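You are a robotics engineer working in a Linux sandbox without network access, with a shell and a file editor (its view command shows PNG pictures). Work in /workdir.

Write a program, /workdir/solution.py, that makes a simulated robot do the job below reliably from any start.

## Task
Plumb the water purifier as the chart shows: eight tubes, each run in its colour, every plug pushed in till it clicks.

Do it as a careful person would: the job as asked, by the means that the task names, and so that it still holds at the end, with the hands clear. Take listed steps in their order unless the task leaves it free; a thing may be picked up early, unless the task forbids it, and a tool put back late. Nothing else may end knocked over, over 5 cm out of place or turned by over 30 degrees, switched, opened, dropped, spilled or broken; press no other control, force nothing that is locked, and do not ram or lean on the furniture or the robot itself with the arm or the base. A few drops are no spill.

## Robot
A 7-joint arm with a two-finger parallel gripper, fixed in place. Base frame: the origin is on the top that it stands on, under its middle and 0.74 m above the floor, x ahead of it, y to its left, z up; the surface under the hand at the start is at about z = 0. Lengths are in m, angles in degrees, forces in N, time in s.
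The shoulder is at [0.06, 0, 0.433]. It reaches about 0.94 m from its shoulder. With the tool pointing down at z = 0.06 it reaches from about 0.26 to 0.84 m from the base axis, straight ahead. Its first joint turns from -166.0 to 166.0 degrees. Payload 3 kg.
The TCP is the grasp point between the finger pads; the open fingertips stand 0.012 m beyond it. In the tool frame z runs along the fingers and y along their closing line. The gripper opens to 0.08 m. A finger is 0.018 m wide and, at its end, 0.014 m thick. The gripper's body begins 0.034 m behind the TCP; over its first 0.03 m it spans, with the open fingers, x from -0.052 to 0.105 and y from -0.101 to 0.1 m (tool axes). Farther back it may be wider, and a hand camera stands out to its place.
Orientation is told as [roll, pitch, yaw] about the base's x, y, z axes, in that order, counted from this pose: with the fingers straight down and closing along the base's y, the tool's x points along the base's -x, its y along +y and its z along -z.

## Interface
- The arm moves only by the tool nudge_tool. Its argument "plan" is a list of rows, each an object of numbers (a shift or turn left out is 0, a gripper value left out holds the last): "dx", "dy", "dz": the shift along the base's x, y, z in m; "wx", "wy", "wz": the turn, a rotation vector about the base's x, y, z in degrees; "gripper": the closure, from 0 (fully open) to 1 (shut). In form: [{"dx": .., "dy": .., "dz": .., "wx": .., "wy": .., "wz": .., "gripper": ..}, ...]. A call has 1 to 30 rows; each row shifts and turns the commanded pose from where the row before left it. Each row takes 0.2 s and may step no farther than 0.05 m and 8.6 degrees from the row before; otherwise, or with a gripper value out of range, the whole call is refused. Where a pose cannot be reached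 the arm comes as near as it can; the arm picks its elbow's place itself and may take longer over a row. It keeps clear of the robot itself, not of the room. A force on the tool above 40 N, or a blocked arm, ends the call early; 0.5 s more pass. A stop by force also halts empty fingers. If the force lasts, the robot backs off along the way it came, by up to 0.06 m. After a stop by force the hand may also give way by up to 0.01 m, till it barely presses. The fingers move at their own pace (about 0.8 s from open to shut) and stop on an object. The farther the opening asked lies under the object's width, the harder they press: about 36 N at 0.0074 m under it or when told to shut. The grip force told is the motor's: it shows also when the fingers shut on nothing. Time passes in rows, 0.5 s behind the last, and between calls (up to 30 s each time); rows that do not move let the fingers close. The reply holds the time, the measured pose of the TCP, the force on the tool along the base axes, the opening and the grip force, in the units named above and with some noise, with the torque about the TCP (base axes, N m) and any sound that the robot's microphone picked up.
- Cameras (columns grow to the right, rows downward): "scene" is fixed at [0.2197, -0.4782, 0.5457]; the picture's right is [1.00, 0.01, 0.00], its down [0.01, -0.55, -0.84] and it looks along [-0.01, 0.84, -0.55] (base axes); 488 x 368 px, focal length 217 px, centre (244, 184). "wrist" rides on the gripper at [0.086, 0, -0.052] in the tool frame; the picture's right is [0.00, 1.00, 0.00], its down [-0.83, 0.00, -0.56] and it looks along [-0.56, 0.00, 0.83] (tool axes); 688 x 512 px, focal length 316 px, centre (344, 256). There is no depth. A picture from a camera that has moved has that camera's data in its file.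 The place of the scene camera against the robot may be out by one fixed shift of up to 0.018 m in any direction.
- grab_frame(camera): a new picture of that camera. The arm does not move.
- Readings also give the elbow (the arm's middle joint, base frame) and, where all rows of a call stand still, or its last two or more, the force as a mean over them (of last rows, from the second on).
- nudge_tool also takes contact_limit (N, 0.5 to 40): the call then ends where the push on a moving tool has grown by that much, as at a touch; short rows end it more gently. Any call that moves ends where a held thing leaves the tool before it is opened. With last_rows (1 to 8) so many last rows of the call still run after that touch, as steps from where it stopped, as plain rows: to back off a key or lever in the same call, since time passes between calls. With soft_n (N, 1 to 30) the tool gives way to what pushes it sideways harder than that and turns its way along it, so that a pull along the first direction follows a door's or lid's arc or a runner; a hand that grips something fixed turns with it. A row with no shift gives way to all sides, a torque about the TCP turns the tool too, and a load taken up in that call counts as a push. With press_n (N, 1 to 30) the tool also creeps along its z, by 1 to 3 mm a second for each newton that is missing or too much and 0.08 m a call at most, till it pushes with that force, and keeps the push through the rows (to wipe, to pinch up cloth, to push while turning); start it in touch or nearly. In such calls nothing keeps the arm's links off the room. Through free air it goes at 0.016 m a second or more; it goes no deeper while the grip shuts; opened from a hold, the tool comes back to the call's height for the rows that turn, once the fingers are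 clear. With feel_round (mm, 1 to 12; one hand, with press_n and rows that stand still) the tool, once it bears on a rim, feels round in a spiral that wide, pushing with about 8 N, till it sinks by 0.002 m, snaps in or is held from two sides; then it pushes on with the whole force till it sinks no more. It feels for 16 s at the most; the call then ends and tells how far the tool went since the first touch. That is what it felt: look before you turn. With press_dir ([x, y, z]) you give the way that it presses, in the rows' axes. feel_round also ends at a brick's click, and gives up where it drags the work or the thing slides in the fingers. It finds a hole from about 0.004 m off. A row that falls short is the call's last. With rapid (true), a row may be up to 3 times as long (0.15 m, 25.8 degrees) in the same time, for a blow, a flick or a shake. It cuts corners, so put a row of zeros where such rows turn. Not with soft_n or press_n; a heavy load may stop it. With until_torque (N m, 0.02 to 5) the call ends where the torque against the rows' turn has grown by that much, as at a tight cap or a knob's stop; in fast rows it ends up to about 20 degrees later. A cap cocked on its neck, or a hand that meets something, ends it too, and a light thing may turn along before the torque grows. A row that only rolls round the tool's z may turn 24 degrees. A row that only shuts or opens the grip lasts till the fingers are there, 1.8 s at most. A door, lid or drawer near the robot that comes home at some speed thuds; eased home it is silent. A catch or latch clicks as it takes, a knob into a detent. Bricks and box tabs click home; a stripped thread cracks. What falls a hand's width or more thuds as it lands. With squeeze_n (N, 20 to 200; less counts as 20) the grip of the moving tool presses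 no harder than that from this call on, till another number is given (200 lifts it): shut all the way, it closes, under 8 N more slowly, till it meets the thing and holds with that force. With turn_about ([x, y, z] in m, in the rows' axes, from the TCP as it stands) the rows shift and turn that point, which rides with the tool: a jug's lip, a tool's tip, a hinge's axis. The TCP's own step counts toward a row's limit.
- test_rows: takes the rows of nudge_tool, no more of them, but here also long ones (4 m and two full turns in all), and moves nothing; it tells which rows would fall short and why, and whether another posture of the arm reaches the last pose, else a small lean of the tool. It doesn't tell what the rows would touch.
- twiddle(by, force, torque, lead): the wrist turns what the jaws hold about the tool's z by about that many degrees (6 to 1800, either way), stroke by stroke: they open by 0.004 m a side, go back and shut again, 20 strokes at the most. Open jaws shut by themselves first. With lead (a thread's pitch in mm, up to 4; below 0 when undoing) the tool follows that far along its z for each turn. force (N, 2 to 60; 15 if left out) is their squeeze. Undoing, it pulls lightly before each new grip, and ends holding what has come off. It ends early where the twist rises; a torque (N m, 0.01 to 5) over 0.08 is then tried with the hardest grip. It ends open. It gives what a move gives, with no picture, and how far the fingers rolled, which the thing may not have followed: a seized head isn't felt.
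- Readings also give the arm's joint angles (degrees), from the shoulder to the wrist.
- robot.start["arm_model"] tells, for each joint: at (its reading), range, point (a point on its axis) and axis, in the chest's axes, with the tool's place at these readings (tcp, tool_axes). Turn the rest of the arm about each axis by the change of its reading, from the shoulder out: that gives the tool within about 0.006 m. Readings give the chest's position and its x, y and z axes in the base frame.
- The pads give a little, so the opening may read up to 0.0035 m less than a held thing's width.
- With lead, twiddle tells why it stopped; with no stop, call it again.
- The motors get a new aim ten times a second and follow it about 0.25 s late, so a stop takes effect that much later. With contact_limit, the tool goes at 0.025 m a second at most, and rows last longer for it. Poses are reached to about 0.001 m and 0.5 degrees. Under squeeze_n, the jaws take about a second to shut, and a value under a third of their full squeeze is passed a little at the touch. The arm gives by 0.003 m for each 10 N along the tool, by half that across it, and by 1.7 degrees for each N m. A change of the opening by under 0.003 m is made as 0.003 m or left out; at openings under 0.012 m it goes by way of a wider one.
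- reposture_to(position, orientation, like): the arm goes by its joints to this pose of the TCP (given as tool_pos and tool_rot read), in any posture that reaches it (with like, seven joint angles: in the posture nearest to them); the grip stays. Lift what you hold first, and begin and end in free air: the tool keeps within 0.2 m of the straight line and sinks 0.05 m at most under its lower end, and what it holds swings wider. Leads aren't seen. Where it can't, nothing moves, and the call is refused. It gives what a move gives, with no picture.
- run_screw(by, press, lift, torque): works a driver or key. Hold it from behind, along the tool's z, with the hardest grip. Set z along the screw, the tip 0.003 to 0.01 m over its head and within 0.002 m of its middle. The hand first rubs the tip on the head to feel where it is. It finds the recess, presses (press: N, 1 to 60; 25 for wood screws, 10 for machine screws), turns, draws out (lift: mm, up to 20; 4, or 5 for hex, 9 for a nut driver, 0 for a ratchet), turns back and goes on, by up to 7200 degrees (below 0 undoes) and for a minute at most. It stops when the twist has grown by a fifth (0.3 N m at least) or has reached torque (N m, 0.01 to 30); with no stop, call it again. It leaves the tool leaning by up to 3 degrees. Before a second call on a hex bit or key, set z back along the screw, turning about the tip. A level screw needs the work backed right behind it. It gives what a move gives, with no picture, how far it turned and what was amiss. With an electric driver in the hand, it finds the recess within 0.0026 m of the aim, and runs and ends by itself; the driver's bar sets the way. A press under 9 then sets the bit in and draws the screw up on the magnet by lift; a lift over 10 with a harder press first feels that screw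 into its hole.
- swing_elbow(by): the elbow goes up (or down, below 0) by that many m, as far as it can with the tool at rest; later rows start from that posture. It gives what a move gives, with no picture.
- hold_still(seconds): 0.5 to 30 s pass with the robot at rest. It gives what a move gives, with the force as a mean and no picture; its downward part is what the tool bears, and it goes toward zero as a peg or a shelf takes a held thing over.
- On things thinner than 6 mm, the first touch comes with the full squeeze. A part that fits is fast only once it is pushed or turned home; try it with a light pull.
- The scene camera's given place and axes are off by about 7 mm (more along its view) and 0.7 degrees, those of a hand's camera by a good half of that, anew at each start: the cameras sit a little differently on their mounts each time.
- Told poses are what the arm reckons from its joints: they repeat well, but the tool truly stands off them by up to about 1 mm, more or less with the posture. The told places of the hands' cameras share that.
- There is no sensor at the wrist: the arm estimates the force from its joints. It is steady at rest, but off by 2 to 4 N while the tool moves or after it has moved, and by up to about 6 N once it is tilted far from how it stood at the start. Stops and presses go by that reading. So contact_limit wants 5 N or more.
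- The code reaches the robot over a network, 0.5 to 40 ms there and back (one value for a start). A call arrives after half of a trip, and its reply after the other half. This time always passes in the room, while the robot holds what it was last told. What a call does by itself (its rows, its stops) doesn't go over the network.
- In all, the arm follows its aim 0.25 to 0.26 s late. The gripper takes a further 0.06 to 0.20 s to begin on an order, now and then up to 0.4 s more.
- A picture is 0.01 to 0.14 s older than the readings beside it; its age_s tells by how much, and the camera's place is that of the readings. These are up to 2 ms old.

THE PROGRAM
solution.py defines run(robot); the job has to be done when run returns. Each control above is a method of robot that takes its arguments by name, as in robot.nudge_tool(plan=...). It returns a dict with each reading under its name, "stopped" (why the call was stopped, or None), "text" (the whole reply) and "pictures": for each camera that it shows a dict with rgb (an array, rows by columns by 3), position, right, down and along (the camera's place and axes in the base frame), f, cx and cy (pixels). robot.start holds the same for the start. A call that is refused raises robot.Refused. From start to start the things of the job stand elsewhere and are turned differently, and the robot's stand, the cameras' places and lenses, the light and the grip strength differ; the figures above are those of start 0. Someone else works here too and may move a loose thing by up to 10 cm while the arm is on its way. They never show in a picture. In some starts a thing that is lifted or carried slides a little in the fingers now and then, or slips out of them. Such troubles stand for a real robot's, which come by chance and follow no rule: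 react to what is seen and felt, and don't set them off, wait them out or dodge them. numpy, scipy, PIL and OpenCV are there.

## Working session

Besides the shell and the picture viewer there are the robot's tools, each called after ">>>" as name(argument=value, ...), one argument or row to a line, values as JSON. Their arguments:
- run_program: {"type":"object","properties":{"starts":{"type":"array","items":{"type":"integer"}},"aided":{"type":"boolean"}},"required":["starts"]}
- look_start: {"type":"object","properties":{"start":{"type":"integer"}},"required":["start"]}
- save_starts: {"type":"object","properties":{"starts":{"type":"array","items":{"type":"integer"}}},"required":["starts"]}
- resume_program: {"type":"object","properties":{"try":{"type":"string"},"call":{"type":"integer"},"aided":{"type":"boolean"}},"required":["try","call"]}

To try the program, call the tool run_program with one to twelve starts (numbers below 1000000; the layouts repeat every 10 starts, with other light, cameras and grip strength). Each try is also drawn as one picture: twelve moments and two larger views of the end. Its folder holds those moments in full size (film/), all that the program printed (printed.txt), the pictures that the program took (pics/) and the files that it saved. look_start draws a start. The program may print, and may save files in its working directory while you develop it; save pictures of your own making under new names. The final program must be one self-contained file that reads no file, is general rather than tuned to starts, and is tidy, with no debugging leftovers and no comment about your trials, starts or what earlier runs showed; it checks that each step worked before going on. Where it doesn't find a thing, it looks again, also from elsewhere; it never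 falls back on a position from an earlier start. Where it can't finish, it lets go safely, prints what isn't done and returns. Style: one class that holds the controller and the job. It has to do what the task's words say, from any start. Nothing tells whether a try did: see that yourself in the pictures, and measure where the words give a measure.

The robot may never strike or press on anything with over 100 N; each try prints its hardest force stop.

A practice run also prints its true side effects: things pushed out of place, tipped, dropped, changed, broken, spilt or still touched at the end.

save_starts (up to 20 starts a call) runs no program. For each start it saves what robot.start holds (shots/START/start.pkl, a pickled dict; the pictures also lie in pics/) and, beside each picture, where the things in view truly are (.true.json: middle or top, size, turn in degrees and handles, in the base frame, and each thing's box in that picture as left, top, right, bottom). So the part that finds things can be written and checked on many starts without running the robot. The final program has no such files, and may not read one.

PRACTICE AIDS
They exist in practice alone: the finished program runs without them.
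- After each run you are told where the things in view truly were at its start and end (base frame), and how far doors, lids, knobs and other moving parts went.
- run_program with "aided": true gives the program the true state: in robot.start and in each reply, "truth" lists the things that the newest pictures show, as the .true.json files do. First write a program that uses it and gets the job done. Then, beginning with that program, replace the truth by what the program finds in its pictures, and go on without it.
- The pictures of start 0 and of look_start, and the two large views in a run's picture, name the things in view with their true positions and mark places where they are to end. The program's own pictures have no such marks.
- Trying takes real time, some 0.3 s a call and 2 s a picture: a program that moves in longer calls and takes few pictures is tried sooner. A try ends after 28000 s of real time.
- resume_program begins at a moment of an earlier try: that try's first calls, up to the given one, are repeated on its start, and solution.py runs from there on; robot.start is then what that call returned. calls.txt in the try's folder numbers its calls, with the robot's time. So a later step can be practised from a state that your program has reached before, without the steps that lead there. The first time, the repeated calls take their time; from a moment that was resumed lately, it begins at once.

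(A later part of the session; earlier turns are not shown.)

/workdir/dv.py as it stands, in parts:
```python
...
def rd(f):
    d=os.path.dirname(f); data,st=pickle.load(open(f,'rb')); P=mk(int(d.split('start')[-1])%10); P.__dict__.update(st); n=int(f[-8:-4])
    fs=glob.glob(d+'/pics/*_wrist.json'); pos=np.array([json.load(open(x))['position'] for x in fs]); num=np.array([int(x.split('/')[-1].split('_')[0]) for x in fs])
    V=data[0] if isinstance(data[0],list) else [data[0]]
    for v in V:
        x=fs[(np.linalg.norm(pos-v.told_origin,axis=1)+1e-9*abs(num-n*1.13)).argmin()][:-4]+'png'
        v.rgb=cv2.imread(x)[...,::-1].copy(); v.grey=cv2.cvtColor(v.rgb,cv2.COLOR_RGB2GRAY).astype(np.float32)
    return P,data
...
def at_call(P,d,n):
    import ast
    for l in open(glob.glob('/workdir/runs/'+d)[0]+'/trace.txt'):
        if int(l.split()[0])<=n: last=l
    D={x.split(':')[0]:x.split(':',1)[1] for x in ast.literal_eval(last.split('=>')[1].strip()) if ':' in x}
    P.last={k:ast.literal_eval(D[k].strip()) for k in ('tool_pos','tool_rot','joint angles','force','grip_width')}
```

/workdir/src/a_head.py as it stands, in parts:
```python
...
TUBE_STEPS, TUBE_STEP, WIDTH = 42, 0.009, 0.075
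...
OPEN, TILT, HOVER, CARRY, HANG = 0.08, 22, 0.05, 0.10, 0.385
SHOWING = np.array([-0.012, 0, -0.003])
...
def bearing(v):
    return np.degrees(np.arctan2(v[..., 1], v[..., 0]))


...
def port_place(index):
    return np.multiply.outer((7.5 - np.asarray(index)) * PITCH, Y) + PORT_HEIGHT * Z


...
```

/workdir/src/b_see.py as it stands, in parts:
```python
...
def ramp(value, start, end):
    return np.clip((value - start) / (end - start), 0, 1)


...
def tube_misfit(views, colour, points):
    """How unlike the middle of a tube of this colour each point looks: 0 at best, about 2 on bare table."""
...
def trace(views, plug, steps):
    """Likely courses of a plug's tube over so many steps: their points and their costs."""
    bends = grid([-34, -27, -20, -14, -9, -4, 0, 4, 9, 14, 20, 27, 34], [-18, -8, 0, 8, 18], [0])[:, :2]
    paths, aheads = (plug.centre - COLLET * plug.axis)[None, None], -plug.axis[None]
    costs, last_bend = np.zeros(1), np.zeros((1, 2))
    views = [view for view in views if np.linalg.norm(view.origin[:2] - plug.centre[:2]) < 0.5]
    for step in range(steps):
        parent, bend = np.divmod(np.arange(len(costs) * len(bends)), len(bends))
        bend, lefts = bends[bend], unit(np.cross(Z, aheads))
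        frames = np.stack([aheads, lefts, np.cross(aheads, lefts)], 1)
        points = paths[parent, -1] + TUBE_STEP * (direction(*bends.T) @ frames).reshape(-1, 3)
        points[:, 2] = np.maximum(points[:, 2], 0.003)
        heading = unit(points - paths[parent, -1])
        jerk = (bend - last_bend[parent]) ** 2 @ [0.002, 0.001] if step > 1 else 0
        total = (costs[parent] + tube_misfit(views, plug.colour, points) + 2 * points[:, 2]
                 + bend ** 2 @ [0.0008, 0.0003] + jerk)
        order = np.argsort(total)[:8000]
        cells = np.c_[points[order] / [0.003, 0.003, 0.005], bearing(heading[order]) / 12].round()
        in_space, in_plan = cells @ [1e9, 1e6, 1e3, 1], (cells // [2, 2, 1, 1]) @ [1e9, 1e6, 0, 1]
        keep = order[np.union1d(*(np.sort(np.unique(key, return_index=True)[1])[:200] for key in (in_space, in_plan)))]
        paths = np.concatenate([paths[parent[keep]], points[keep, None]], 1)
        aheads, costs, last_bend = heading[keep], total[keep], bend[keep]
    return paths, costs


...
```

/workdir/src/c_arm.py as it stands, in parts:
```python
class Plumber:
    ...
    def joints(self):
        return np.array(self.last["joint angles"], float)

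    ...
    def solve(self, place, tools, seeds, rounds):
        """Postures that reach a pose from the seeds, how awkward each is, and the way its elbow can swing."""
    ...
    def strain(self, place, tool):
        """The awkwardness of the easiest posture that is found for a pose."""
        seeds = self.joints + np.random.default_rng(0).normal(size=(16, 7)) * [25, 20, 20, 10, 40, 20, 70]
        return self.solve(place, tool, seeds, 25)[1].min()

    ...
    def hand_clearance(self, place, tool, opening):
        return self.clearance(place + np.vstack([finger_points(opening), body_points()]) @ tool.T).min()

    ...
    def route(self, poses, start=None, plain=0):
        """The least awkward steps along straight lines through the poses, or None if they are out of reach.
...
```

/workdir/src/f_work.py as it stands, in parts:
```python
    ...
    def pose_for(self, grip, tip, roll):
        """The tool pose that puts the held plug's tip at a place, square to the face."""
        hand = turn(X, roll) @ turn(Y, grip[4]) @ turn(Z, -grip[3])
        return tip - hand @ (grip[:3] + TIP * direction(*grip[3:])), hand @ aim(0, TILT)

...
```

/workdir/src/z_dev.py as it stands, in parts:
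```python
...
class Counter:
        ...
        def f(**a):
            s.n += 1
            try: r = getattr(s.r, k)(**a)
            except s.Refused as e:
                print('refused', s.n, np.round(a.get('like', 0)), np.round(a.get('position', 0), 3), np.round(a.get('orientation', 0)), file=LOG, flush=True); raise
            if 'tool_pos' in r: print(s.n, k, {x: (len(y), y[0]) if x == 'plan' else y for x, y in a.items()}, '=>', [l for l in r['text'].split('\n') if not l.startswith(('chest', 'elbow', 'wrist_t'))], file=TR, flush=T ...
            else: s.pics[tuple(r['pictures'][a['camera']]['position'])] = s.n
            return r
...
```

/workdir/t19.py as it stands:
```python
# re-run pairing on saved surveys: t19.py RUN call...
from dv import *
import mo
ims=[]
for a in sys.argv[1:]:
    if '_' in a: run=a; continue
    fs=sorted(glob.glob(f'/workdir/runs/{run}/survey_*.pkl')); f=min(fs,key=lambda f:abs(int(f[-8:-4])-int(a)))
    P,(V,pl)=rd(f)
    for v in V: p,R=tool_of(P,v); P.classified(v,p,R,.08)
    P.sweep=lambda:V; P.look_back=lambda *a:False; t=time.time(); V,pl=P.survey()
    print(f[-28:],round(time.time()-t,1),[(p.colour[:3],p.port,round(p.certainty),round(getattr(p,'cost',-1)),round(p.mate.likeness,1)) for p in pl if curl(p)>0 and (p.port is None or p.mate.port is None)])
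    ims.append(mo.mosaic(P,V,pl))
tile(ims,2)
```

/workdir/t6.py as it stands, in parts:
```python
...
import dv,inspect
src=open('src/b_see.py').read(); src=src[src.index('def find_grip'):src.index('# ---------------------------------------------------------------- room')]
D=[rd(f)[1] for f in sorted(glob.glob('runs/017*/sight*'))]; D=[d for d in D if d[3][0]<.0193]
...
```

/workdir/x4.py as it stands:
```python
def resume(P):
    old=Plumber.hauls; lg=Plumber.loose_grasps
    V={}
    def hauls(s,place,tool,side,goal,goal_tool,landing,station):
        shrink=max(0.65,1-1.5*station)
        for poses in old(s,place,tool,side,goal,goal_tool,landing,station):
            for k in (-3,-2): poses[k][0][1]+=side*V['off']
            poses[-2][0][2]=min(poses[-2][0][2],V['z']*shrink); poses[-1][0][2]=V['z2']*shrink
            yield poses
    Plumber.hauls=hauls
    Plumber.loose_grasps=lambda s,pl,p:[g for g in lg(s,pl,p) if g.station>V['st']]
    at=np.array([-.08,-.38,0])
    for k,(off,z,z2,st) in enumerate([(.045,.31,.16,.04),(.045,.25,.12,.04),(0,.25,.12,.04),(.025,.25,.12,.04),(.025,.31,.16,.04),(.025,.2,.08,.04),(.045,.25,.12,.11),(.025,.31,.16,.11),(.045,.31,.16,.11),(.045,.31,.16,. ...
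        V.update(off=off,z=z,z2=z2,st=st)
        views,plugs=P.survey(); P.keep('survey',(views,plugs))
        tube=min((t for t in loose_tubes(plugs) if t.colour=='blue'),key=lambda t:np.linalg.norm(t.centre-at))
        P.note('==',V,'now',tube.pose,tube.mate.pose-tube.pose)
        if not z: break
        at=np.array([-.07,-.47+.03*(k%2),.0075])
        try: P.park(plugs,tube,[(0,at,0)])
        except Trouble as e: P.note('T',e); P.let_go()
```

```bash
cd /workdir && grep -v '^down' runs/034_start97/log.txt | cut -c1-170
```

```text
== {'off': 0.045, 'z': 0.31, 'z2': 0.16, 'st': 0.04} now [-0.076 -0.366  0.008  2.088  1.251] [-0.002  0.048  0.    -1.316 -1.12 ] t 51.1 call 57
PARK blue [-0.079 -0.317  0.008  0.771  0.131] st 0.044 g 1.1 to [-0.07  -0.395] c 0 top 0.36 1
== {'off': 0.045, 'z': 0.25, 'z2': 0.12, 'st': 0.04} now [-0.059 -0.279  0.008 -6.133 -0.292] [ 0.004  0.047  0.001  1.799 -1.016] t 160.9 call 107
PARK blue [-0.055 -0.232  0.008 -4.334 -1.307] st 0.044 g 1.0 to [-0.07  -0.365] c 0 top 0.36 1
== {'off': 0, 'z': 0.25, 'z2': 0.12, 'st': 0.04} now [ -0.056  -0.416   0.01  341.635 -13.128] [  -0.034    0.048    0.017 -342.026   13.128] t 272.9 call 158
PARK blue [-0.091 -0.367  0.027 -0.391  0.   ] st 0.044 g 1.9 to [-0.07  -0.395] c 0 top 0.36 1
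T the fingers closed to 0.0 m
refused 187 [ 88.  77. -94. 167.  59. 113. -37.] [ 0.21  -0.028  0.24 ] [  0.  42. -45.]
refused 189 [ 88.  77. -94. 167.  59. 113. -37.] [ 0.21  -0.028  0.24 ] [  0.  42. -45.]
refused 191 [ 88.  77. -94. 167.  59. 113. -37.] [ 0.21  -0.028  0.24 ] [  0.  42. -45.]
== {'off': 0.025, 'z': 0.25, 'z2': 0.12, 'st': 0.04} now [ -0.092  -0.404  -0.005 -19.084   0.   ] [ 0.028  0.04   0.018 30.066 -2.668] t 331.0 call 193
PARK blue [ -0.092  -0.404  -0.005 -19.084   0.   ] st 0.062 g 1.7 to [-0.07 -0.44] c 0 top 0.35 1
T the fingers closed to 0.0 m
== {'off': 0.025, 'z': 0.31, 'z2': 0.16, 'st': 0.04} now [ -0.089  -0.48    0.018 339.691  -5.897] [ 0.023  0.012 -0.004  6.043  0.814] t 386.2 call 217
T no way was found to move the tube
== {'off': 0.025, 'z': 0.2, 'z2': 0.08, 'st': 0.04} now [ -0.065  -0.367   0.011   3.48  -11.55 ] [ -0.009  -0.038   0.044 339.061   1.227] t 423.3 call 232
PARK blue [ -0.074  -0.404   0.055 342.541 -10.323] st 0.044 g 0.9 to [-0.07  -0.365] c 0 top 0.36 0.5
T the fingers closed to 0.0 m
== {'off': 0.045, 'z': 0.25, 'z2': 0.12, 'st': 0.11} now [ -0.078  -0.464   0.018 346.448  -6.056] [-0.012 -0.016 -0.    -9.825 -5.831] t 458.3 call 255
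T no way was found to move the tube
== {'off': 0.025, 'z': 0.31, 'z2': 0.16, 'st': 0.11} now [ -0.094  -0.403   0.017 -24.837   0.   ] [ 0.029  0.037 -0.005 30.095 -5.96 ] t 499.1 call 270
T no way was found to move the tube
== {'off': 0.045, 'z': 0.31, 'z2': 0.16, 'st': 0.11} now [ -0.067  -0.47    0.011 341.777 -12.741] [-0.021 -0.012  0.004 -1.885  5.202] t 529.2 call 285
T no way was found to move the tube
== {'off': 0.045, 'z': 0.31, 'z2': 0.16, 'st': 0.07} now [ -0.056  -0.416   0.01  340.823 -13.825] [-0.032 -0.069  0.001 -4.822  0.261] t 564.7 call 300
T no way was found to move the tube
== {'off': 0, 'z': 0, 'z2': 0, 'st': 0} now [ -0.065  -0.469   0.014 348.197  -4.136] [ 0.009  0.053 -0.004 -6.481 -9.423] t 605.5 call 315
```

```bash
cd /workdir && python3 mo.py 034_start97 107 158 2>&1 | tail -1; python3 - <<'E'
import cv2,glob,numpy as np
fs=sorted(glob.glob('/workdir/runs/034_start97/pics/*wrist.png'),key=lambda f:int(f.split('/')[-1].split('_')[0])); print(len(fs),[f.split('/')[-1][:4] for f in fs[-12:]])
a=cv2.imread('/workdir/v/a.png'); b=np.hstack([cv2.resize(cv2.imread(f),(490,365)) for f in (fs[-1],fs[-4],fs[-7],fs[-30])]); cv2.imwrite('/workdir/v/a.png',np.vstack([a,b[:,:a.shape[1]]]))
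E
```

```text
79 ['330_', '332_', '334_', '336_', '338_', '342_', '344_', '346_', '348_', '350_', '352_', '354_']
```

View /workdir/v/a.png

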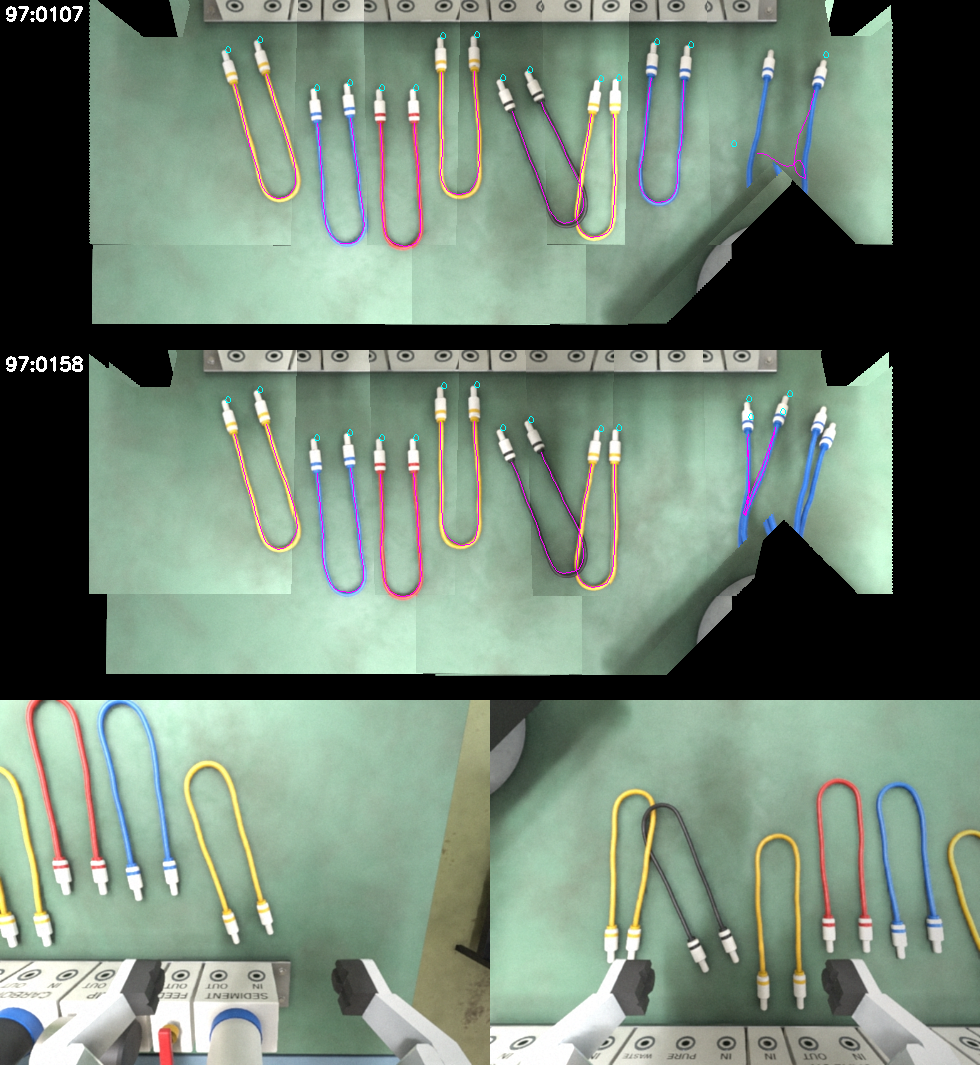

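```bash
cd /workdir && python3 - <<'E'
s=open('src/b_see.py').read()
old=s[s.index("        total = (costs[parent] + tube_misfit"):s.index("        order = np.argsort(total)[:8000]")]
new='''        usual = 24 * ramp(abs(step - TUBE_STEPS // 2), 6, 2), 0
        total = (costs[parent] + tube_misfit(views, plug.colour, points) + 2 * points[:, 2]
                 + (np.abs(bend) - usual) ** 2 @ [0.0008, 0.0003] + jerk)
'''
open('src/b_see.py','w').write(s.replace(old,new))
E
python3 t19.py 034_start97 107 158 030_start89 912 030_start84 960 651 030_start87 1011 | cut -c1-300
```

```text
/034_start97/survey_0107.pkl 6.1 [('red', None, 140, 12, np.float64(1.0)), ('yel', None, 117, 11, np.float64(0.9)), ('yel', None, 98, 14, np.float64(0.9)), ('yel', None, 96, 15, np.float64(0.9)), ('bla', None, 82, 26, np.float64(0.9)), ('blu', None, 135, 12, np.float64(1.0)), ('blu', None, 111, 13, 
/034_start97/survey_0158.pkl 5.7 [('red', None, 139, 12, np.float64(1.0)), ('yel', None, 111, 16, np.float64(0.9)), ('yel', None, 105, 14, np.float64(0.9)), ('yel', None, 102, 14, np.float64(0.9)), ('bla', None, 85, 25, np.float64(0.9)), ('blu', None, 10, 86, np.float64(0.9)), ('blu', None, 131, 12,
/030_start89/survey_0912.pkl 3.7 [('red', None, 1, 154, np.float64(1.0)), ('yel', None, 4, 10, np.float64(1.0)), ('yel', None, 148, 11, np.float64(1.0))]
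/030_start84/survey_0960.pkl 4.0 [('red', None, 7, 150, np.float64(1.0)), ('yel', None, 142, 11, np.float64(1.0)), ('yel', None, 150, 9, np.float64(1.0))]
/030_start84/survey_0651.pkl 3.9 [('red', None, 2, 152, np.float64(1.0)), ('yel', None, 123, 19, np.float64(0.9)), ('yel', None, 121, 15, np.float64(0.9)), ('yel', None, 147, 11, np.float64(1.0)), ('bla', None, 106, 26, np.float64(0.9)), ('blu', 13, 147, 12, np.float64(1.0))]
/030_start87/survey_1011.pkl 3.9 [('red', None, 0, -1, np.float64(1.0)), ('yel', None, 6, 9, np.float64(1.0)), ('yel', None, 130, 19, np.float64(1.0)), ('yel', None, 6, 13, np.float64(1.0))]
```

View /workdir/v/a.png

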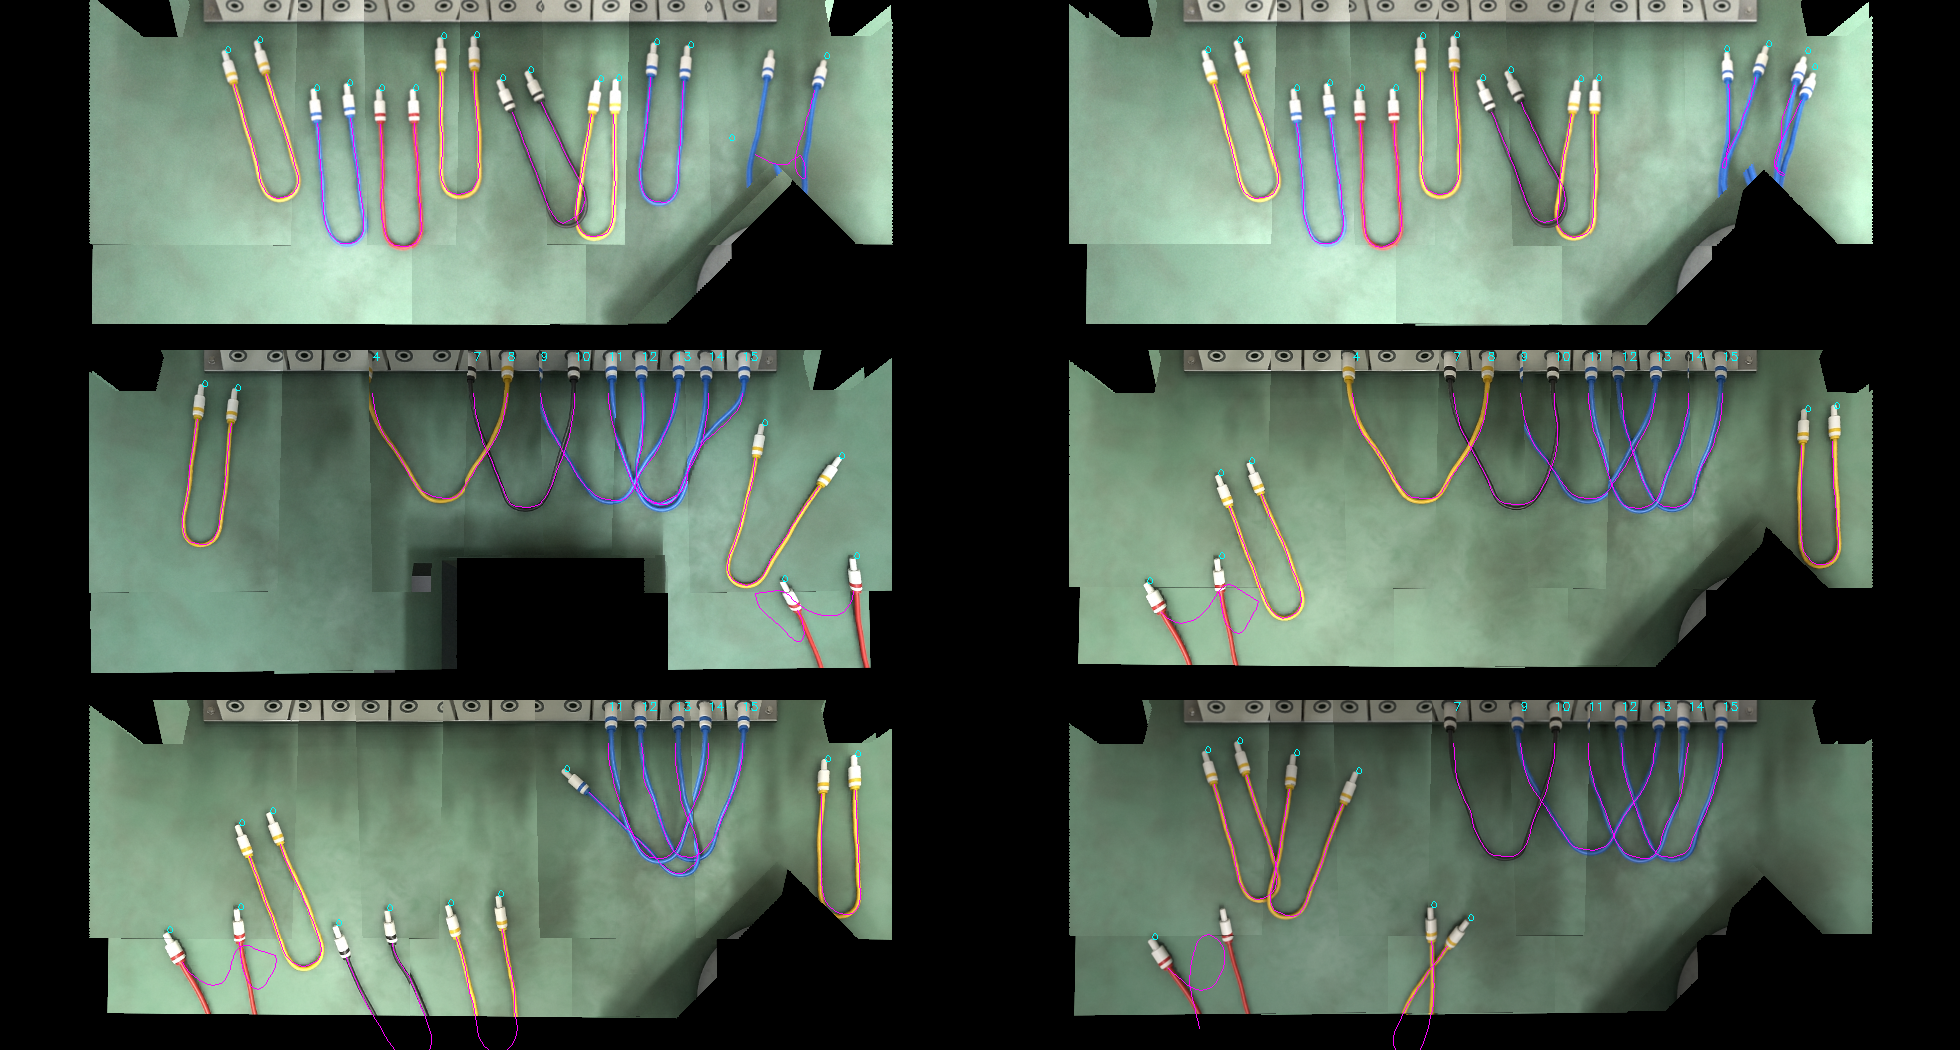

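```bash
cd /workdir && python3 - <<'E'
s=open('src/b_see.py').read()
old=s[s.index("        order = np.argsort(total)[:8000]"):s.index("        paths = np.concatenate([paths[parent[keep]]")]
new='''        order = np.argsort(total)
        states = np.c_[points, bearing(heading)][order]
        keep = order[np.unique(np.concatenate([
            np.sort(np.unique((states // cell) @ [1e9, 1e6, 1e3, 1], return_index=True)[1])[:150]
            for cell in ([0.003, 0.003, 0.005, 12], [0.006, 0.006, 1, 12], [0.016, 0.016, 1, 40])]))]
'''
open('src/b_see.py','w').write(s.replace(old,new))
E
sed -i 's/round(p.mate.likeness,1)) for/float(round(p.mate.likeness,1))) for/' t19.py
python3 t19.py 034_start97 107 158 030_start89 912 030_start84 960 651 030_start87 1011 | tr -d "' " | sed 's/None/-/g' | cut -c1-300
```

```text
/034_start97/survey_0107.pkl9.5[(red,-,137,14,1.0),(yel,-,117,12,0.9),(yel,-,97,15,0.9),(yel,-,96,15,0.9),(bla,-,85,23,0.9),(blu,-,135,12,1.0),(blu,-,109,16,1.0),(blu,-,0,-1,0.8)]
/034_start97/survey_0158.pkl8.9[(red,-,139,13,1.0),(yel,-,113,14,0.9),(yel,-,105,14,0.9),(yel,-,101,14,0.9),(bla,-,86,24,0.9),(blu,-,4,28,0.9),(blu,-,130,13,1.0),(blu,-,4,25,0.6)]
/030_start89/survey_0912.pkl6.8[(red,-,134,21,1.0),(yel,-,5,11,1.0),(yel,-,147,12,1.0)]
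/030_start84/survey_0960.pkl6.8[(red,-,49,108,1.0),(yel,-,142,12,1.0),(yel,-,148,12,1.0)]
/030_start84/survey_0651.pkl7.2[(red,-,69,85,1.0),(yel,-,123,19,0.9),(yel,-,122,14,0.9),(yel,-,144,13,1.0),(bla,-,106,27,0.9),(blu,13,148,10,1.0)]
/030_start87/survey_1011.pkl7.3[(red,-,103,53,1.0),(yel,-,23,9,1.0),(yel,-,129,20,1.0),(yel,-,23,11,1.0)]
```

```bash
cd /workdir && ls runs/030_start89/survey_00*; sed -i "s/at=np.array(\[-.07,-.47+.03\*(k%2),.0075\])/at=np.array([-.07,.39+.02*(k%2),.0075])/; s/at=np.array(\[-.08,-.38,0\])/at=np.array([-.05,.38,0])/; s/t.colour=='blue'/t.colour=='yellow'/" x4.py && python3 mkx.py 030_start89 34 5 x4.py
```

```text
runs/030_start89/survey_0034.pkl
runs/030_start89/survey_0083.pkl
/workdir/runs/030_start89/survey_0034.pkl
```

>>> resume_program(
  try="030_start89",
  call=34,
)

```text
start 89: the program ran to its end; ended at 874 s after 483 calls; force stops 0; side effects: none; picture: runs/035_start89/film.png
truly, at the start (base frame, m): red tube middle [0.227, 0.272, 0.004]; stem plug middle [0.349, 0.267, 0.008], turned -104.0 degrees; stem plug middle [0.338, 0.22, 0.008], turned -104.0 degrees; yellow tube middle [0.235, 0.516, 0.004]; stem plug middle [0.357, 0.526, 0.008], turned -97.0 degrees; stem plug middle [0.352, 0.478, 0.008], turned -97.0 degrees; yellow tube middle [0.218, 0.162, 0.004]; stem plug middle [0.339, 0.18, 0.008], turned -93.0 degrees; stem plug middle [0.337, 0.132, 0.008], turned -93.0 degrees; yellow tube middle [0.233, -0.023, 0.004]; stem plug middle [0.347, -0.066, 0.008], turned -100.0 degrees; black tube middle [0.23, 0.072, 0.004]; stem plug middle [0.352, 0.09, 0.008], turned -93.0 degrees; stem plug middle [0.349, 0.042, 0.008], turned -93.0 degrees; blue tube middle [0.229,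 0.398, 0.004]; stem plug middle [0.349, 0.427, 0.008], turned -88.0 degrees
truly, at the end (base frame, m): yellow tube middle [0.218, 0.162, 0.004]; yellow tube middle [0.233, -0.023, 0.004]; stem plug middle [0.355, -0.019, 0.008], turned -100.0 degrees; stem plug middle [0.347, -0.066, 0.008], turned -100.0 degrees; black tube middle [0.23, 0.072, 0.004]; stem plug middle [0.352, 0.09, 0.008], turned -93.0 degrees; stem plug middle [0.349, 0.042, 0.008], turned -93.0 degrees; blue tube middle [0.132, -0.183, 0.004]; stem plug middle [0.254, -0.182, 0.008], turned -101.0 degrees; stem plug middle [0.245, -0.229, 0.008], turned -100.0 degrees; blue tube middle [0.218, -0.147, 0.004]; stem plug middle [0.317, -0.121, 0.008], turned -59.0 degrees; stem plug middle [0.341, -0.162, 0.008], turned -59.0 degrees
END 0 874.0 137
```

```bash
cd /workdir && grep -v '^down' runs/035_start89/log.txt | cut -c1-170 | tr -s ' '
```

```text
== {'off': 0.045, 'z': 0.31, 'z2': 0.16, 'st': 0.04} now [-0.049 0.369 0.008 -5.32 -2.317] [0.005 0.047 0.001 0.948 0.103] t 48.2 call 50
PARK yellow [-0.043 0.416 0.009 -4.372 -2.214] st 0.044 g 0.7 to [-0.07 0.465] c 0 top 0.36 1
== {'off': 0.045, 'z': 0.25, 'z2': 0.12, 'st': 0.04} now [-0.073 0.415 0.009 -2.066 -2.874] [ 0.001 0.047 0.002 2.309 -3.773] t 126.8 call 93
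PARK yellow [-0.071 0.462 0.011 0.243 -6.647] st 0.044 g 0.7 to [-0.07 0.485] c 0 top 0.36 1
== {'off': 0, 'z': 0.25, 'z2': 0.12, 'st': 0.04} now [ -0.069 0.421 0.009 349.761 3.204] [ 0.002 0.063 -0.001 -349.364 -2.804] t 214.7 call 143
PARK yellow [-0.067 0.485 0.008 0.397 0.4 ] st 0.044 g 0.7 to [-0.07 0.465] c 0 top 0.36 1
== {'off': 0.025, 'z': 0.25, 'z2': 0.12, 'st': 0.04} now [-0.07 0.434 0.009 3.991 -0.999] [-0.002 0.03 0.001 -3.413 -5.503] t 302.0 call 193
PARK yellow [-0.071 0.463 0.01 0.578 -6.501] st 0.062 g 1.2 to [-0.07 0.485] c 0 top 0.35 1
== {'off': 0.025, 'z': 0.31, 'z2': 0.16, 'st': 0.04} now [ -0.082 0.426 0.035 -0.322 -13.666] [ 0.013 0.061 -0.027 4.217 13.226] t 390.9 call 242
PARK yellow [-0.069 0.487 0.008 3.896 -0.44 ] st 0.044 g 0.7 to [-0.07 0.465] c 0 top 0.36 1
== {'off': 0.025, 'z': 0.2, 'z2': 0.08, 'st': 0.04} now [-0.074 0.416 0.009 1.113 -4.685] [ 0.003 0.046 -0. 0.033 -0.553] t 479.7 call 292
PARK yellow [-0.071 0.462 0.009 1.146 -5.238] st 0.071 g 1.3 to [-0.07 0.485] c 0 top 0.34 1
== {'off': 0.045, 'z': 0.25, 'z2': 0.12, 'st': 0.11} now [-0.071 0.422 0.009 -1.425 -2.999] [ 0. 0.066 -0.001 7.677 0.304] t 566.7 call 341
PARK yellow [-0.071 0.422 0.009 -1.425 -2.999] st 0.116 g 2.0 to [-0.07 0.39] c 0 top 0.32 1
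== {'off': 0.025, 'z': 0.31, 'z2': 0.16, 'st': 0.11} now [ -0.07 0.381 0.009 352.727 1.162] [ -0.001 0.079 -0. -345.789 -5.963] t 656.0 call 391
PARK yellow [ -0.07 0.381 0.009 352.727 1.162] st 0.116 g 1.8 to [-0.07 0.41] c 0 top 0.32 1
== {'off': 0.045, 'z': 0.31, 'z2': 0.16, 'st': 0.11} now [ -0.073 0.4 0.01 350.916 2.751] [ 0.004 0.062 -0.001 -351.275 -8.71 ] t 745.6 call 441
PARK yellow [-0.07 0.461 0.009 -0.359 -5.958] st 0.116 g 2.1 to [-0.07 0.465] c 0 top 0.32 1
T something was under the hand
== {'off': 0.045, 'z': 0.31, 'z2': 0.16, 'st': 0.07} now [ -0.073 0.4 0.009 348.876 3.751] [ 0.004 0.061 -0.001 -348.254 -7.789] t 787.5 call 469
PARK yellow [-0.069 0.461 0.008 0.622 -4.038] st 0.071 g 1.2 to [-0.07 0.485] c 0 top 0.34 1
== {'off': 0, 'z': 0, 'z2': 0, 'st': 0} now [ -0.078 0.41 0.009 349.925 -0.575] [ 0.006 0.076 -0. -342.982 -4.94 ] t 874.0 call 517
```

```bash
cd /workdir && cat > t25.py <<'E'
from dv import *
P,(V,pl)=rd('runs/032_start93/survey_0328.pkl'); print(P.origin@P.axes,P.joints,P.side)
for port in (11,12,13,14,15):
  for pitch,gx,gz in ((0,18,-8),(-6,20,-10),(-10,20,-13),(5,18,-7)):
    g=np.array([gx/1e3,0,gz/1e3,0,pitch]); o=[]
    for roll in (0,8,-8,15,-15,20,-20):
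        place,tool=P.pose_for(g,port_place(port)+SHOWING,roll)
        o.append(max(P.strain(*p) for p in [(place+[-.01,0,.02],tool),(place,tool),(place+.035*X,tool)]))
    place,tool=P.pose_for(g,port_place(port)+SHOWING,0); j,a,_=P.solve(place+[-.01,0,.02],tool,P.joints+np.random.default_rng(0).normal(size=(60,7))*[25,20,20,10,40,20,70],30)
    print(port,pitch,np.round(o,1),j[a.argmin()].round())
E
python3 t25.py; sed -n '/call 328/,/call 357/p' runs/032_start93/log.txt | cut -c1-200
```

```text
[ 0.398  0.309 -0.   ] [ 57.9  62.1 -57.5  81.9  67.6  84.3  33.8] 1
11 0 [0.  0.2 0.  0.3 0.  0.3 0. ] [ 65.  62. -47. 155. 146.  34. -66.]
11 -6 [ 0.7  5.2  0.1 11.   0.1  5.5  0. ] [ 79.  73. -45. 157. 154.  38. -55.]
11 -10 [1.9 inf 0.4 inf 0.1 inf 0.1] [ 91.  83. -41. 158. 157.  40. -42.]
11 5 [0.  0.  0.  0.1 0.  0.1 0. ] [ 62.  59. -48. 155. 137.  35. -63.]
12 0 [0.1 0.2 0.  0.3 0.  0.4 0. ] [ 58.  62. -48. 158. 149.  39. -77.]
12 -6 [2.4 8.  0.6 1.9 0.2 1.2 0.1] [ 73.  74. -44. 160. 159.  44. -65.]
12 -10 [inf inf 1.6 inf 0.5 3.8 0.2] [ 90.  87. -37. 162. 164.  47. -46.]
12 5 [0.  0.1 0.  0.2 0.  0.2 0. ] [ 51.  56. -48. 157. 140.  36. -78.]
13 0 [0.2 0.2 0.1 0.3 0.1 0.4 0.1] [ 43.  56. -48. 159. 151.  41. -94.]
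13 -6 [7.  1.6 1.8 0.9 0.7 0.9 0.4] [ 56.  68. -46. 162. 161.  48. -85.]
13 -10 [ inf  inf 18.7  2.   2.1  1.4  1.1] [ -6.  54. -27. 174.  -6. -33.  32.]
13 5 [0.  0.1 0.  0.2 0.  0.2 0. ] [ 41.  55. -48. 158. 141.  39. -90.]
14 0 [0.1 0.2 0.3 0.2 0.3 0.2 0.2] [  25.   51.  -47.  159.  149.   42. -111.]
14 -6 [2.7 0.7 7.7 0.6 2.7 0.6 1.5] [  27.   52.  -47.  161.  159.   47. -116.]
14 -10 [inf 1.7 inf 1.  inf 0.9 6.1] [-27.  51. -26. 174. -15. -33.  16.]
14 5 [0.  0.1 0.  0.1 0.  0.1 0. ] [  28.   53.  -49.  158.  140.   41. -101.]
15 0 [0.  0.1 0.2 0.1 0.5 0.  0.5] [  14.   51.  -49.  158.  144.   46. -118.]
15 -6 [ 0.6  0.3  6.   0.2 11.2  0.1  7.4] [  15.   52.  -48.  161.  153.   52. -124.]
15 -10 [3.3 0.7 inf 0.5 inf 0.3 inf] [  15.   53.  -48.  162.  158.   56. -127.]
15 5 [0. 0. 0. 0. 0. 0. 0.] [  18.   54.  -50.  157.  136.   45. -108.]
== blue => 14 found 16 cert 126 like 0.94 t 538.3 call 328
relook [ -0.095  -0.295   0.011 309.507 -10.66 ] [ 0.4  0.2 -0.9 -0.5 -0.7] 0.86
grasp 0.16 0.0348 skew 10 tilt 18
down [0.6 0.1 1. ] False
TROUBLE the port is out of reach
== blue => 14 found 16 cert 111 like 0.86 t 573.9 call 357
```

```bash
cd /workdir && python3 tr.py 032_start93 329 345 j | cut -c1-170; cat > t26.py <<'E'
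from dv import *
P,(V,pl)=rd('runs/032_start93/survey_0328.pkl'); at_call(P,'032_start93',int(sys.argv[1])); print(P.place,P.joints,P.last['grip_width'])
g=np.array([.018,0,-.008,0,-6.]); port=14
st=P.steps_to
def spy(place,tools,before,swings,line):
    r=st(place,tools,before,swings,line); print('  ',line,place,round(bearing(-tools[0][:,0])),len(tools),swings,len(r),*( (r[0].joints.round(),round(r[0].awkward,1)) if r else ())); return r
P.steps_to=spy
for roll in (0,8):
    place,tool=P.pose_for(g,port_place(port)+SHOWING,roll)
    ending=[(place+[-0.01,0,0.02],tool),(place,tool),(place+0.035*X,tool)]
    lifted=np.r_[min(P.place[0],-0.07),P.place[1],CARRY]
    poses=[(P.place+[max(lifted[0]-P.place[0],-0.02),0,0.03],P.tool),(lifted,P.tool),(np.r_[-0.09,place[1],CARRY],tool)]
    print(roll,bool(P.route(poses+ending,plain=2)))
E
python3 t26.py 339
```

```text
329 like[ 79 53 -68 123 68 67 27] > [-108.4 188.3 185.7] [-12. -12. -3.] F[ 0. 2. -3.] [ 78 49 -66 123 66 64 27]
330 like[ 92 51 -73 158 83 47 16] > [-107.2 -47.4 152.9] [-26. 2. -3.] F[ 0. -0. -1.] [ 91 48 -72 158 82 44 16]
331 like[ 59 49 -71 165 89 57 -15] > [-106.7 -223.5 127.9] [-37. -12. -1.] F[ 1. 1. -1.] [ 57 46 -71 165 88 54 -15]
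332 like[ 57 54 -64 169 109 47 -25] > [-106.3 -283. 119.8] [-41. 3. 0.] F[ 1. -0. -2.] [ 56 52 -64 168 109 45 -26]
333 like[ 57 63 -46 163 135 39 -29] > [-106.1 -282.4 71.9] [-41. 15. 0.] F[ 0. -1. -1.] [ 56 63 -46 163 135 38 -29]
335 [0. 0. 0.] g0.57 > [-106.2 -282.5 71.8] [-41. 15. 0.] F[ 0. -2. -1.] [ 56 63 -46 163 135 38 -29]
336 [ 0.3 0.7 -20.9] > [-106.3 -282. 50.5] [-41. 18. -0.] F[ 1. -0. -0.] [ 56 67 -41 160 142 36 -29]
337 [ 0.4 0.2 -29.6] cl7 > [-105.3 -281.7 21.9] [-41. 18. -0.] F[ 2. -1. 1.] [ 54 72 -37 156 145 37 -30]
338 [0. 0. 0.] g1.00 > [-105.3 -281.7 22. ] [-41. 18. -0.] F[ 2. -1. 1.] [ 54 72 -37 156 145 37 -30]
339 [0. 0. 0.] g0.68 > [-105.3 -281.7 22. ] [-41. 18. -0.] F[ 2. -1. 1.] [ 54 72 -37 156 145 37 -30]
340 [ 0. 0. 40.] > [-105.4 -281.4 61.7] [-41. 18. -0.] F[ 0. -0. -2.] [ 57 65 -43 161 140 36 -29]
341 like[ 49 49 -67 166 97 51 -25] > [-105.3 -281.7 120.2] [-41. -6. -0.] F[0. 1. 0.] [ 48 47 -67 166 96 48 -25]
342 like[ 39 64 -83 158 61 76 -53] > [-109.6 -361.3 192.3] [ -9. -26. -2.] F[ 0. 2. -2.] [ 39 61 -84 158 59 73 -52]
343 like[ 40 63 -88 160 60 72 -64] > [-109.8 -380.9 209.7] [ -0. -22. -0.] F[ 2. 2. -0.] [ 40 60 -88 160 58 70 -63]
344 [0. 0. 0.] g0.00 > [-109.6 -380.8 209.7] [ 0. -22. 0.] F[2. 2. 0.] [ 40 60 -88 161 58 70 -63]
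[-0.105 -0.282  0.022] [ 54.3  71.8 -37.3 155.8 145.1  37.2 -29.5] 0.0257
   1 [-0.105 -0.282  0.052] -41 1 0 1 [ 56.  67. -41. 160. 141.  36. -29.] 0.2
   2 [-0.105 -0.282  0.1  ] -41 2 10 14 [ 41.  44. -45. 161. 142.  19. -53.] 0.5
   3 [-0.101 -0.289  0.1  ] -31 3 2 25 [ 21.  33. -41. 161. 129.  18. -69.] 0.6
   3 [-0.098 -0.297  0.1  ] -21 1 0 8 [ 44.  48. -51. 165. 154.  32. -83.] 1.9
0 False
   1 [-0.105 -0.282  0.052] -41 1 0 1 [ 56.  67. -41. 160. 141.  36. -29.] 0.2
   2 [-0.105 -0.282  0.1  ] -41 2 10 14 [ 41.  44. -45. 161. 142.  19. -53.] 0.5
   3 [-0.101 -0.289  0.1  ] -32 3 2 35 [ 21.  32. -43. 162. 129.  20. -70.] 0.7
   3 [-0.098 -0.297  0.1  ] -23 1 0 9 [ 42.  47. -52. 167. 153.  36. -84.] 2.5
8 False
```

```bash
cd /workdir && cat > t27.py <<'E'
from dv import *
for f in ('runs/032_start93/survey_0328.pkl','runs/032_start92/survey_0177.pkl'):
  P,(V,pl)=rd(f)
  for pitch in (0,-6):
   g=np.array([.018,0,-.008,0,pitch])
   for port in (12,13,14,15):
    place,tool=P.pose_for(g,port_place(port)+SHOWING,0)
    print(pitch,port,place,[[round(1e3*P.hand_clearance(np.r_[x,place[1],z],tool,.04)) for x in (-.09,-.075,-.06,-.045)] for z in (.07,.1,.13)])
E
python3 t27.py
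```

```text
0 12 [-0.052 -0.216  0.045] [[37, 37, 26, 18], [41, 48, 33, 18], [51, 55, 43, 32]]
0 13 [-0.052 -0.264  0.045] [[3, 14, 24, 18], [8, 19, 29, 18], [31, 35, 42, 32]]
0 14 [-0.052 -0.312  0.045] [[-10, 1, 16, 18], [0, 7, 22, 18], [28, 31, 37, 32]]
0 15 [-0.052 -0.36   0.045] [[24, 35, 29, 18], [29, 39, 33, 18], [42, 50, 43, 32]]
-6 12 [-0.053 -0.216  0.043] [[36, 37, 27, 20], [37, 47, 41, 26], [46, 56, 46, 31]]
-6 13 [-0.053 -0.264  0.043] [[2, 13, 24, 20], [4, 14, 24, 26], [20, 26, 35, 31]]
-6 14 [-0.053 -0.312  0.043] [[-11, 0, 14, 20], [-5, 4, 15, 26], [18, 19, 29, 31]]
-6 15 [-0.053 -0.36   0.043] [[23, 34, 30, 23], [24, 34, 41, 26], [34, 44, 46, 31]]
0 12 [-0.052 -0.216  0.045] [[63, 48, 33, 18], [63, 48, 33, 18], [69, 55, 43, 32]]
0 13 [-0.052 -0.264  0.045] [[63, 48, 33, 18], [63, 48, 33, 18], [69, 55, 43, 32]]
0 14 [-0.052 -0.312  0.045] [[33, 37, 26, 18], [46, 48, 33, 18], [56, 55, 43, 32]]
0 15 [-0.052 -0.36   0.045] [[9, 19, 29, 18], [13, 24, 33, 18], [33, 38, 43, 32]]
-6 12 [-0.053 -0.216  0.043] [[71, 56, 41, 26], [71, 56, 41, 26], [76, 61, 46, 31]]
-6 13 [-0.053 -0.264  0.043] [[60, 56, 41, 26], [71, 56, 41, 26], [76, 61, 46, 31]]
-6 14 [-0.053 -0.312  0.043] [[28, 37, 27, 20], [42, 52, 41, 26], [51, 61, 46, 31]]
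-6 15 [-0.053 -0.36   0.043] [[8, 18, 29, 23], [9, 19, 29, 26], [22, 30, 39, 31]]
```

```bash
cd /workdir && python3 mo.py 032_start93 1957 2021 2061 2106 2>&1 | tail -1; sed -n '/call 2021/,$p' runs/032_start93/log.txt | cut -c1-160; python3 tr.py 032_start93 2062 2090 | cut -c1-130
```

```text
== yellow => 3 found 16 cert 116 like 0.85 t 3091.0 call 2021
MOVE [-0.023  0.066  0.008 14.376 -2.367] st 0.089 g 1.6 to [-0.09   0.212] 20.0 c 0.0 1
down [ 0.6 -0.7 -0.2] False
== yellow => 3 found 16 cert 133 like 0.94 t 3151.6 call 2061
relook [ -0.101   0.189   0.01   73.056 -12.006] [ 0.6  0.1 -0.5  0.6  2.3] 0.8
MOVE [-0.101  0.189  0.009 73.611 -9.742] st 0.089 g 2.5 to [-0.12   0.212] 20.0 c 0.2 1
down [-0.4  0.3  0.6] False
== yellow => 3 found 16 cert 137 like 0.98 t 3212.3 call 2106
MOVE [ -0.361   0.116   0.009 205.776  -3.541] st 0.008 g 0.2 to [-0.105  0.232] 20.0 c 0.3 1
down [-0.4 -0.5 -0. ] False
2062 like[101 65 -73 135 87 68 -38] > [-194.3 166.4 154.1] [53. -3. 7.] F[-0. -1. 1.] 
2063 like[ 88 58 -61 134 98 46 -82] > [-136.8 172.7 119.9] [83. 12. 0.] F[ 0. 0. -0.] 
2064 like[ 80 64 -55 127 104 46 -87] > [-106.6 173.5 71.1] [83. 12. 0.] F[ 2. -0. -0.] 
2066 like[ 85 54 -58 133 96 42 -83] > [-136.9 174.3 120.2] [83. 12. -0.] F[ 1. 0. -1.] 
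2067 like[ 88 53 -61 140 82 45 -71] > [-136.1 105.6 120.3] [77. 0. 0.] F[-0. -0. 0.] 
2068 like[ 82 57 -55 136 87 44 -74] > [-126. 105.8 83.4] [77. -0. 0.] F[1. 0. 1.] 
2069 [0. 0. 0.] g0.74 > [-126.4 105.6 83. ] [77. -0. 0.] F[1. 0. 1.] 
2070 [ 0.4 0. -19.8] > [-125.1 106. 63.1] [77. -0. 0.] F[ 2. -0. 1.] 
2071 [-0.6 -0.3 0.1] > [-125.6 105.2 63.6] [77. -0. 0.] F[ 1. -1. 1.] 
2072 [ -0.3 0.4 -30.4] cl7 > [-126.3 105.9 33.8] [77. -0. 0.] F[ 2. -1. 1.] 
2073 [0. 0. 0.] g1.00 > [-126.3 105.9 33.7] [77. -0. 0.] F[ 2. -1. 1.] 
2074 [ 0.4 -0.3 55.7] cl12 > [-125.9 105.3 88.9] [77. -0. 0.] F[ 2. -2. -2.] 
2075 [-0. 0.2 56.7] cl12 > [-126.2 105.6 145.6] [77. -0. -0.] F[-1. -0. -2.] 
2076 [-11.4 16. 0. ] cl12 > [-137.6 122.2 145.9] [67. 0. -0.] F[ 3. -1. -0.] 
2077 [-11.6 15.5 -0.3] cl12 > [-149.1 137.8 145.6] [57. 0. 0.] F[ 2. -2. -2.] 
2078 [-11.7 16. 0. ] cl12 > [-160.6 153. 145.6] [47. -0. 0.] F[ 3. -1. -1.] 
2079 [-11.8 16.9 0. ] cl12 > [-172.6 169.9 146.3] [37. 0. -0.] F[ 2. -1. 0.] 
2080 [-11.5 16.1 -0.7] cl12 > [-183.8 186.7 145.5] [27. 0. 0.] F[ 1. -2. 0.] 
2081 [ -9.4 -4.5 -47.7] cl12 > [-193. 181.4 97.8] [27. -0. 0.] F[ 1. -0. 1.] 
2082 [ -9.3 -2.9 -47.8] cl12 > [-202.8 179.2 49.9] [27. -0. 0.] F[ 1. -0. 0.] 
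2083 [ 0.4 -0.8 -29.9] cl7 > [-202.3 178.4 19.2] [26. 0. -0.] F[3. 1. 1.] 
2084 [0. 0. 0.] g0.65 > [-202.2 178.4 19.2] [26. 0. -0.] F[3. 1. 0.] 
2085 [ 0. 0. 40.] > [-202.3 177.4 59.7] [26. 0. -0.] F[-0. -1. -1.] 
2086 like[ 95 54 -60 134 79 45 -6] > [-202.6 177.9 120. ] [26. 0. -0.] F[ 2. 0. -0.] 
2087 like[ 79 56 -62 114 68 65 12] > [-156.3 260.8 164.8] [ 14. -11. 1.] F[ 2. -1. 0.] 
2088 like[ 60 60 -58 88 67 83 31] > [-110.1 344.4 210. ] [ 0. -22. 0.] F[ 1. -1. -1.] 
2089 [0. 0. 0.] g0.00 > [-110.6 345.4 210.1] [ 0. -22. 0.] F[1. 1. 0.]  heard: thud
```

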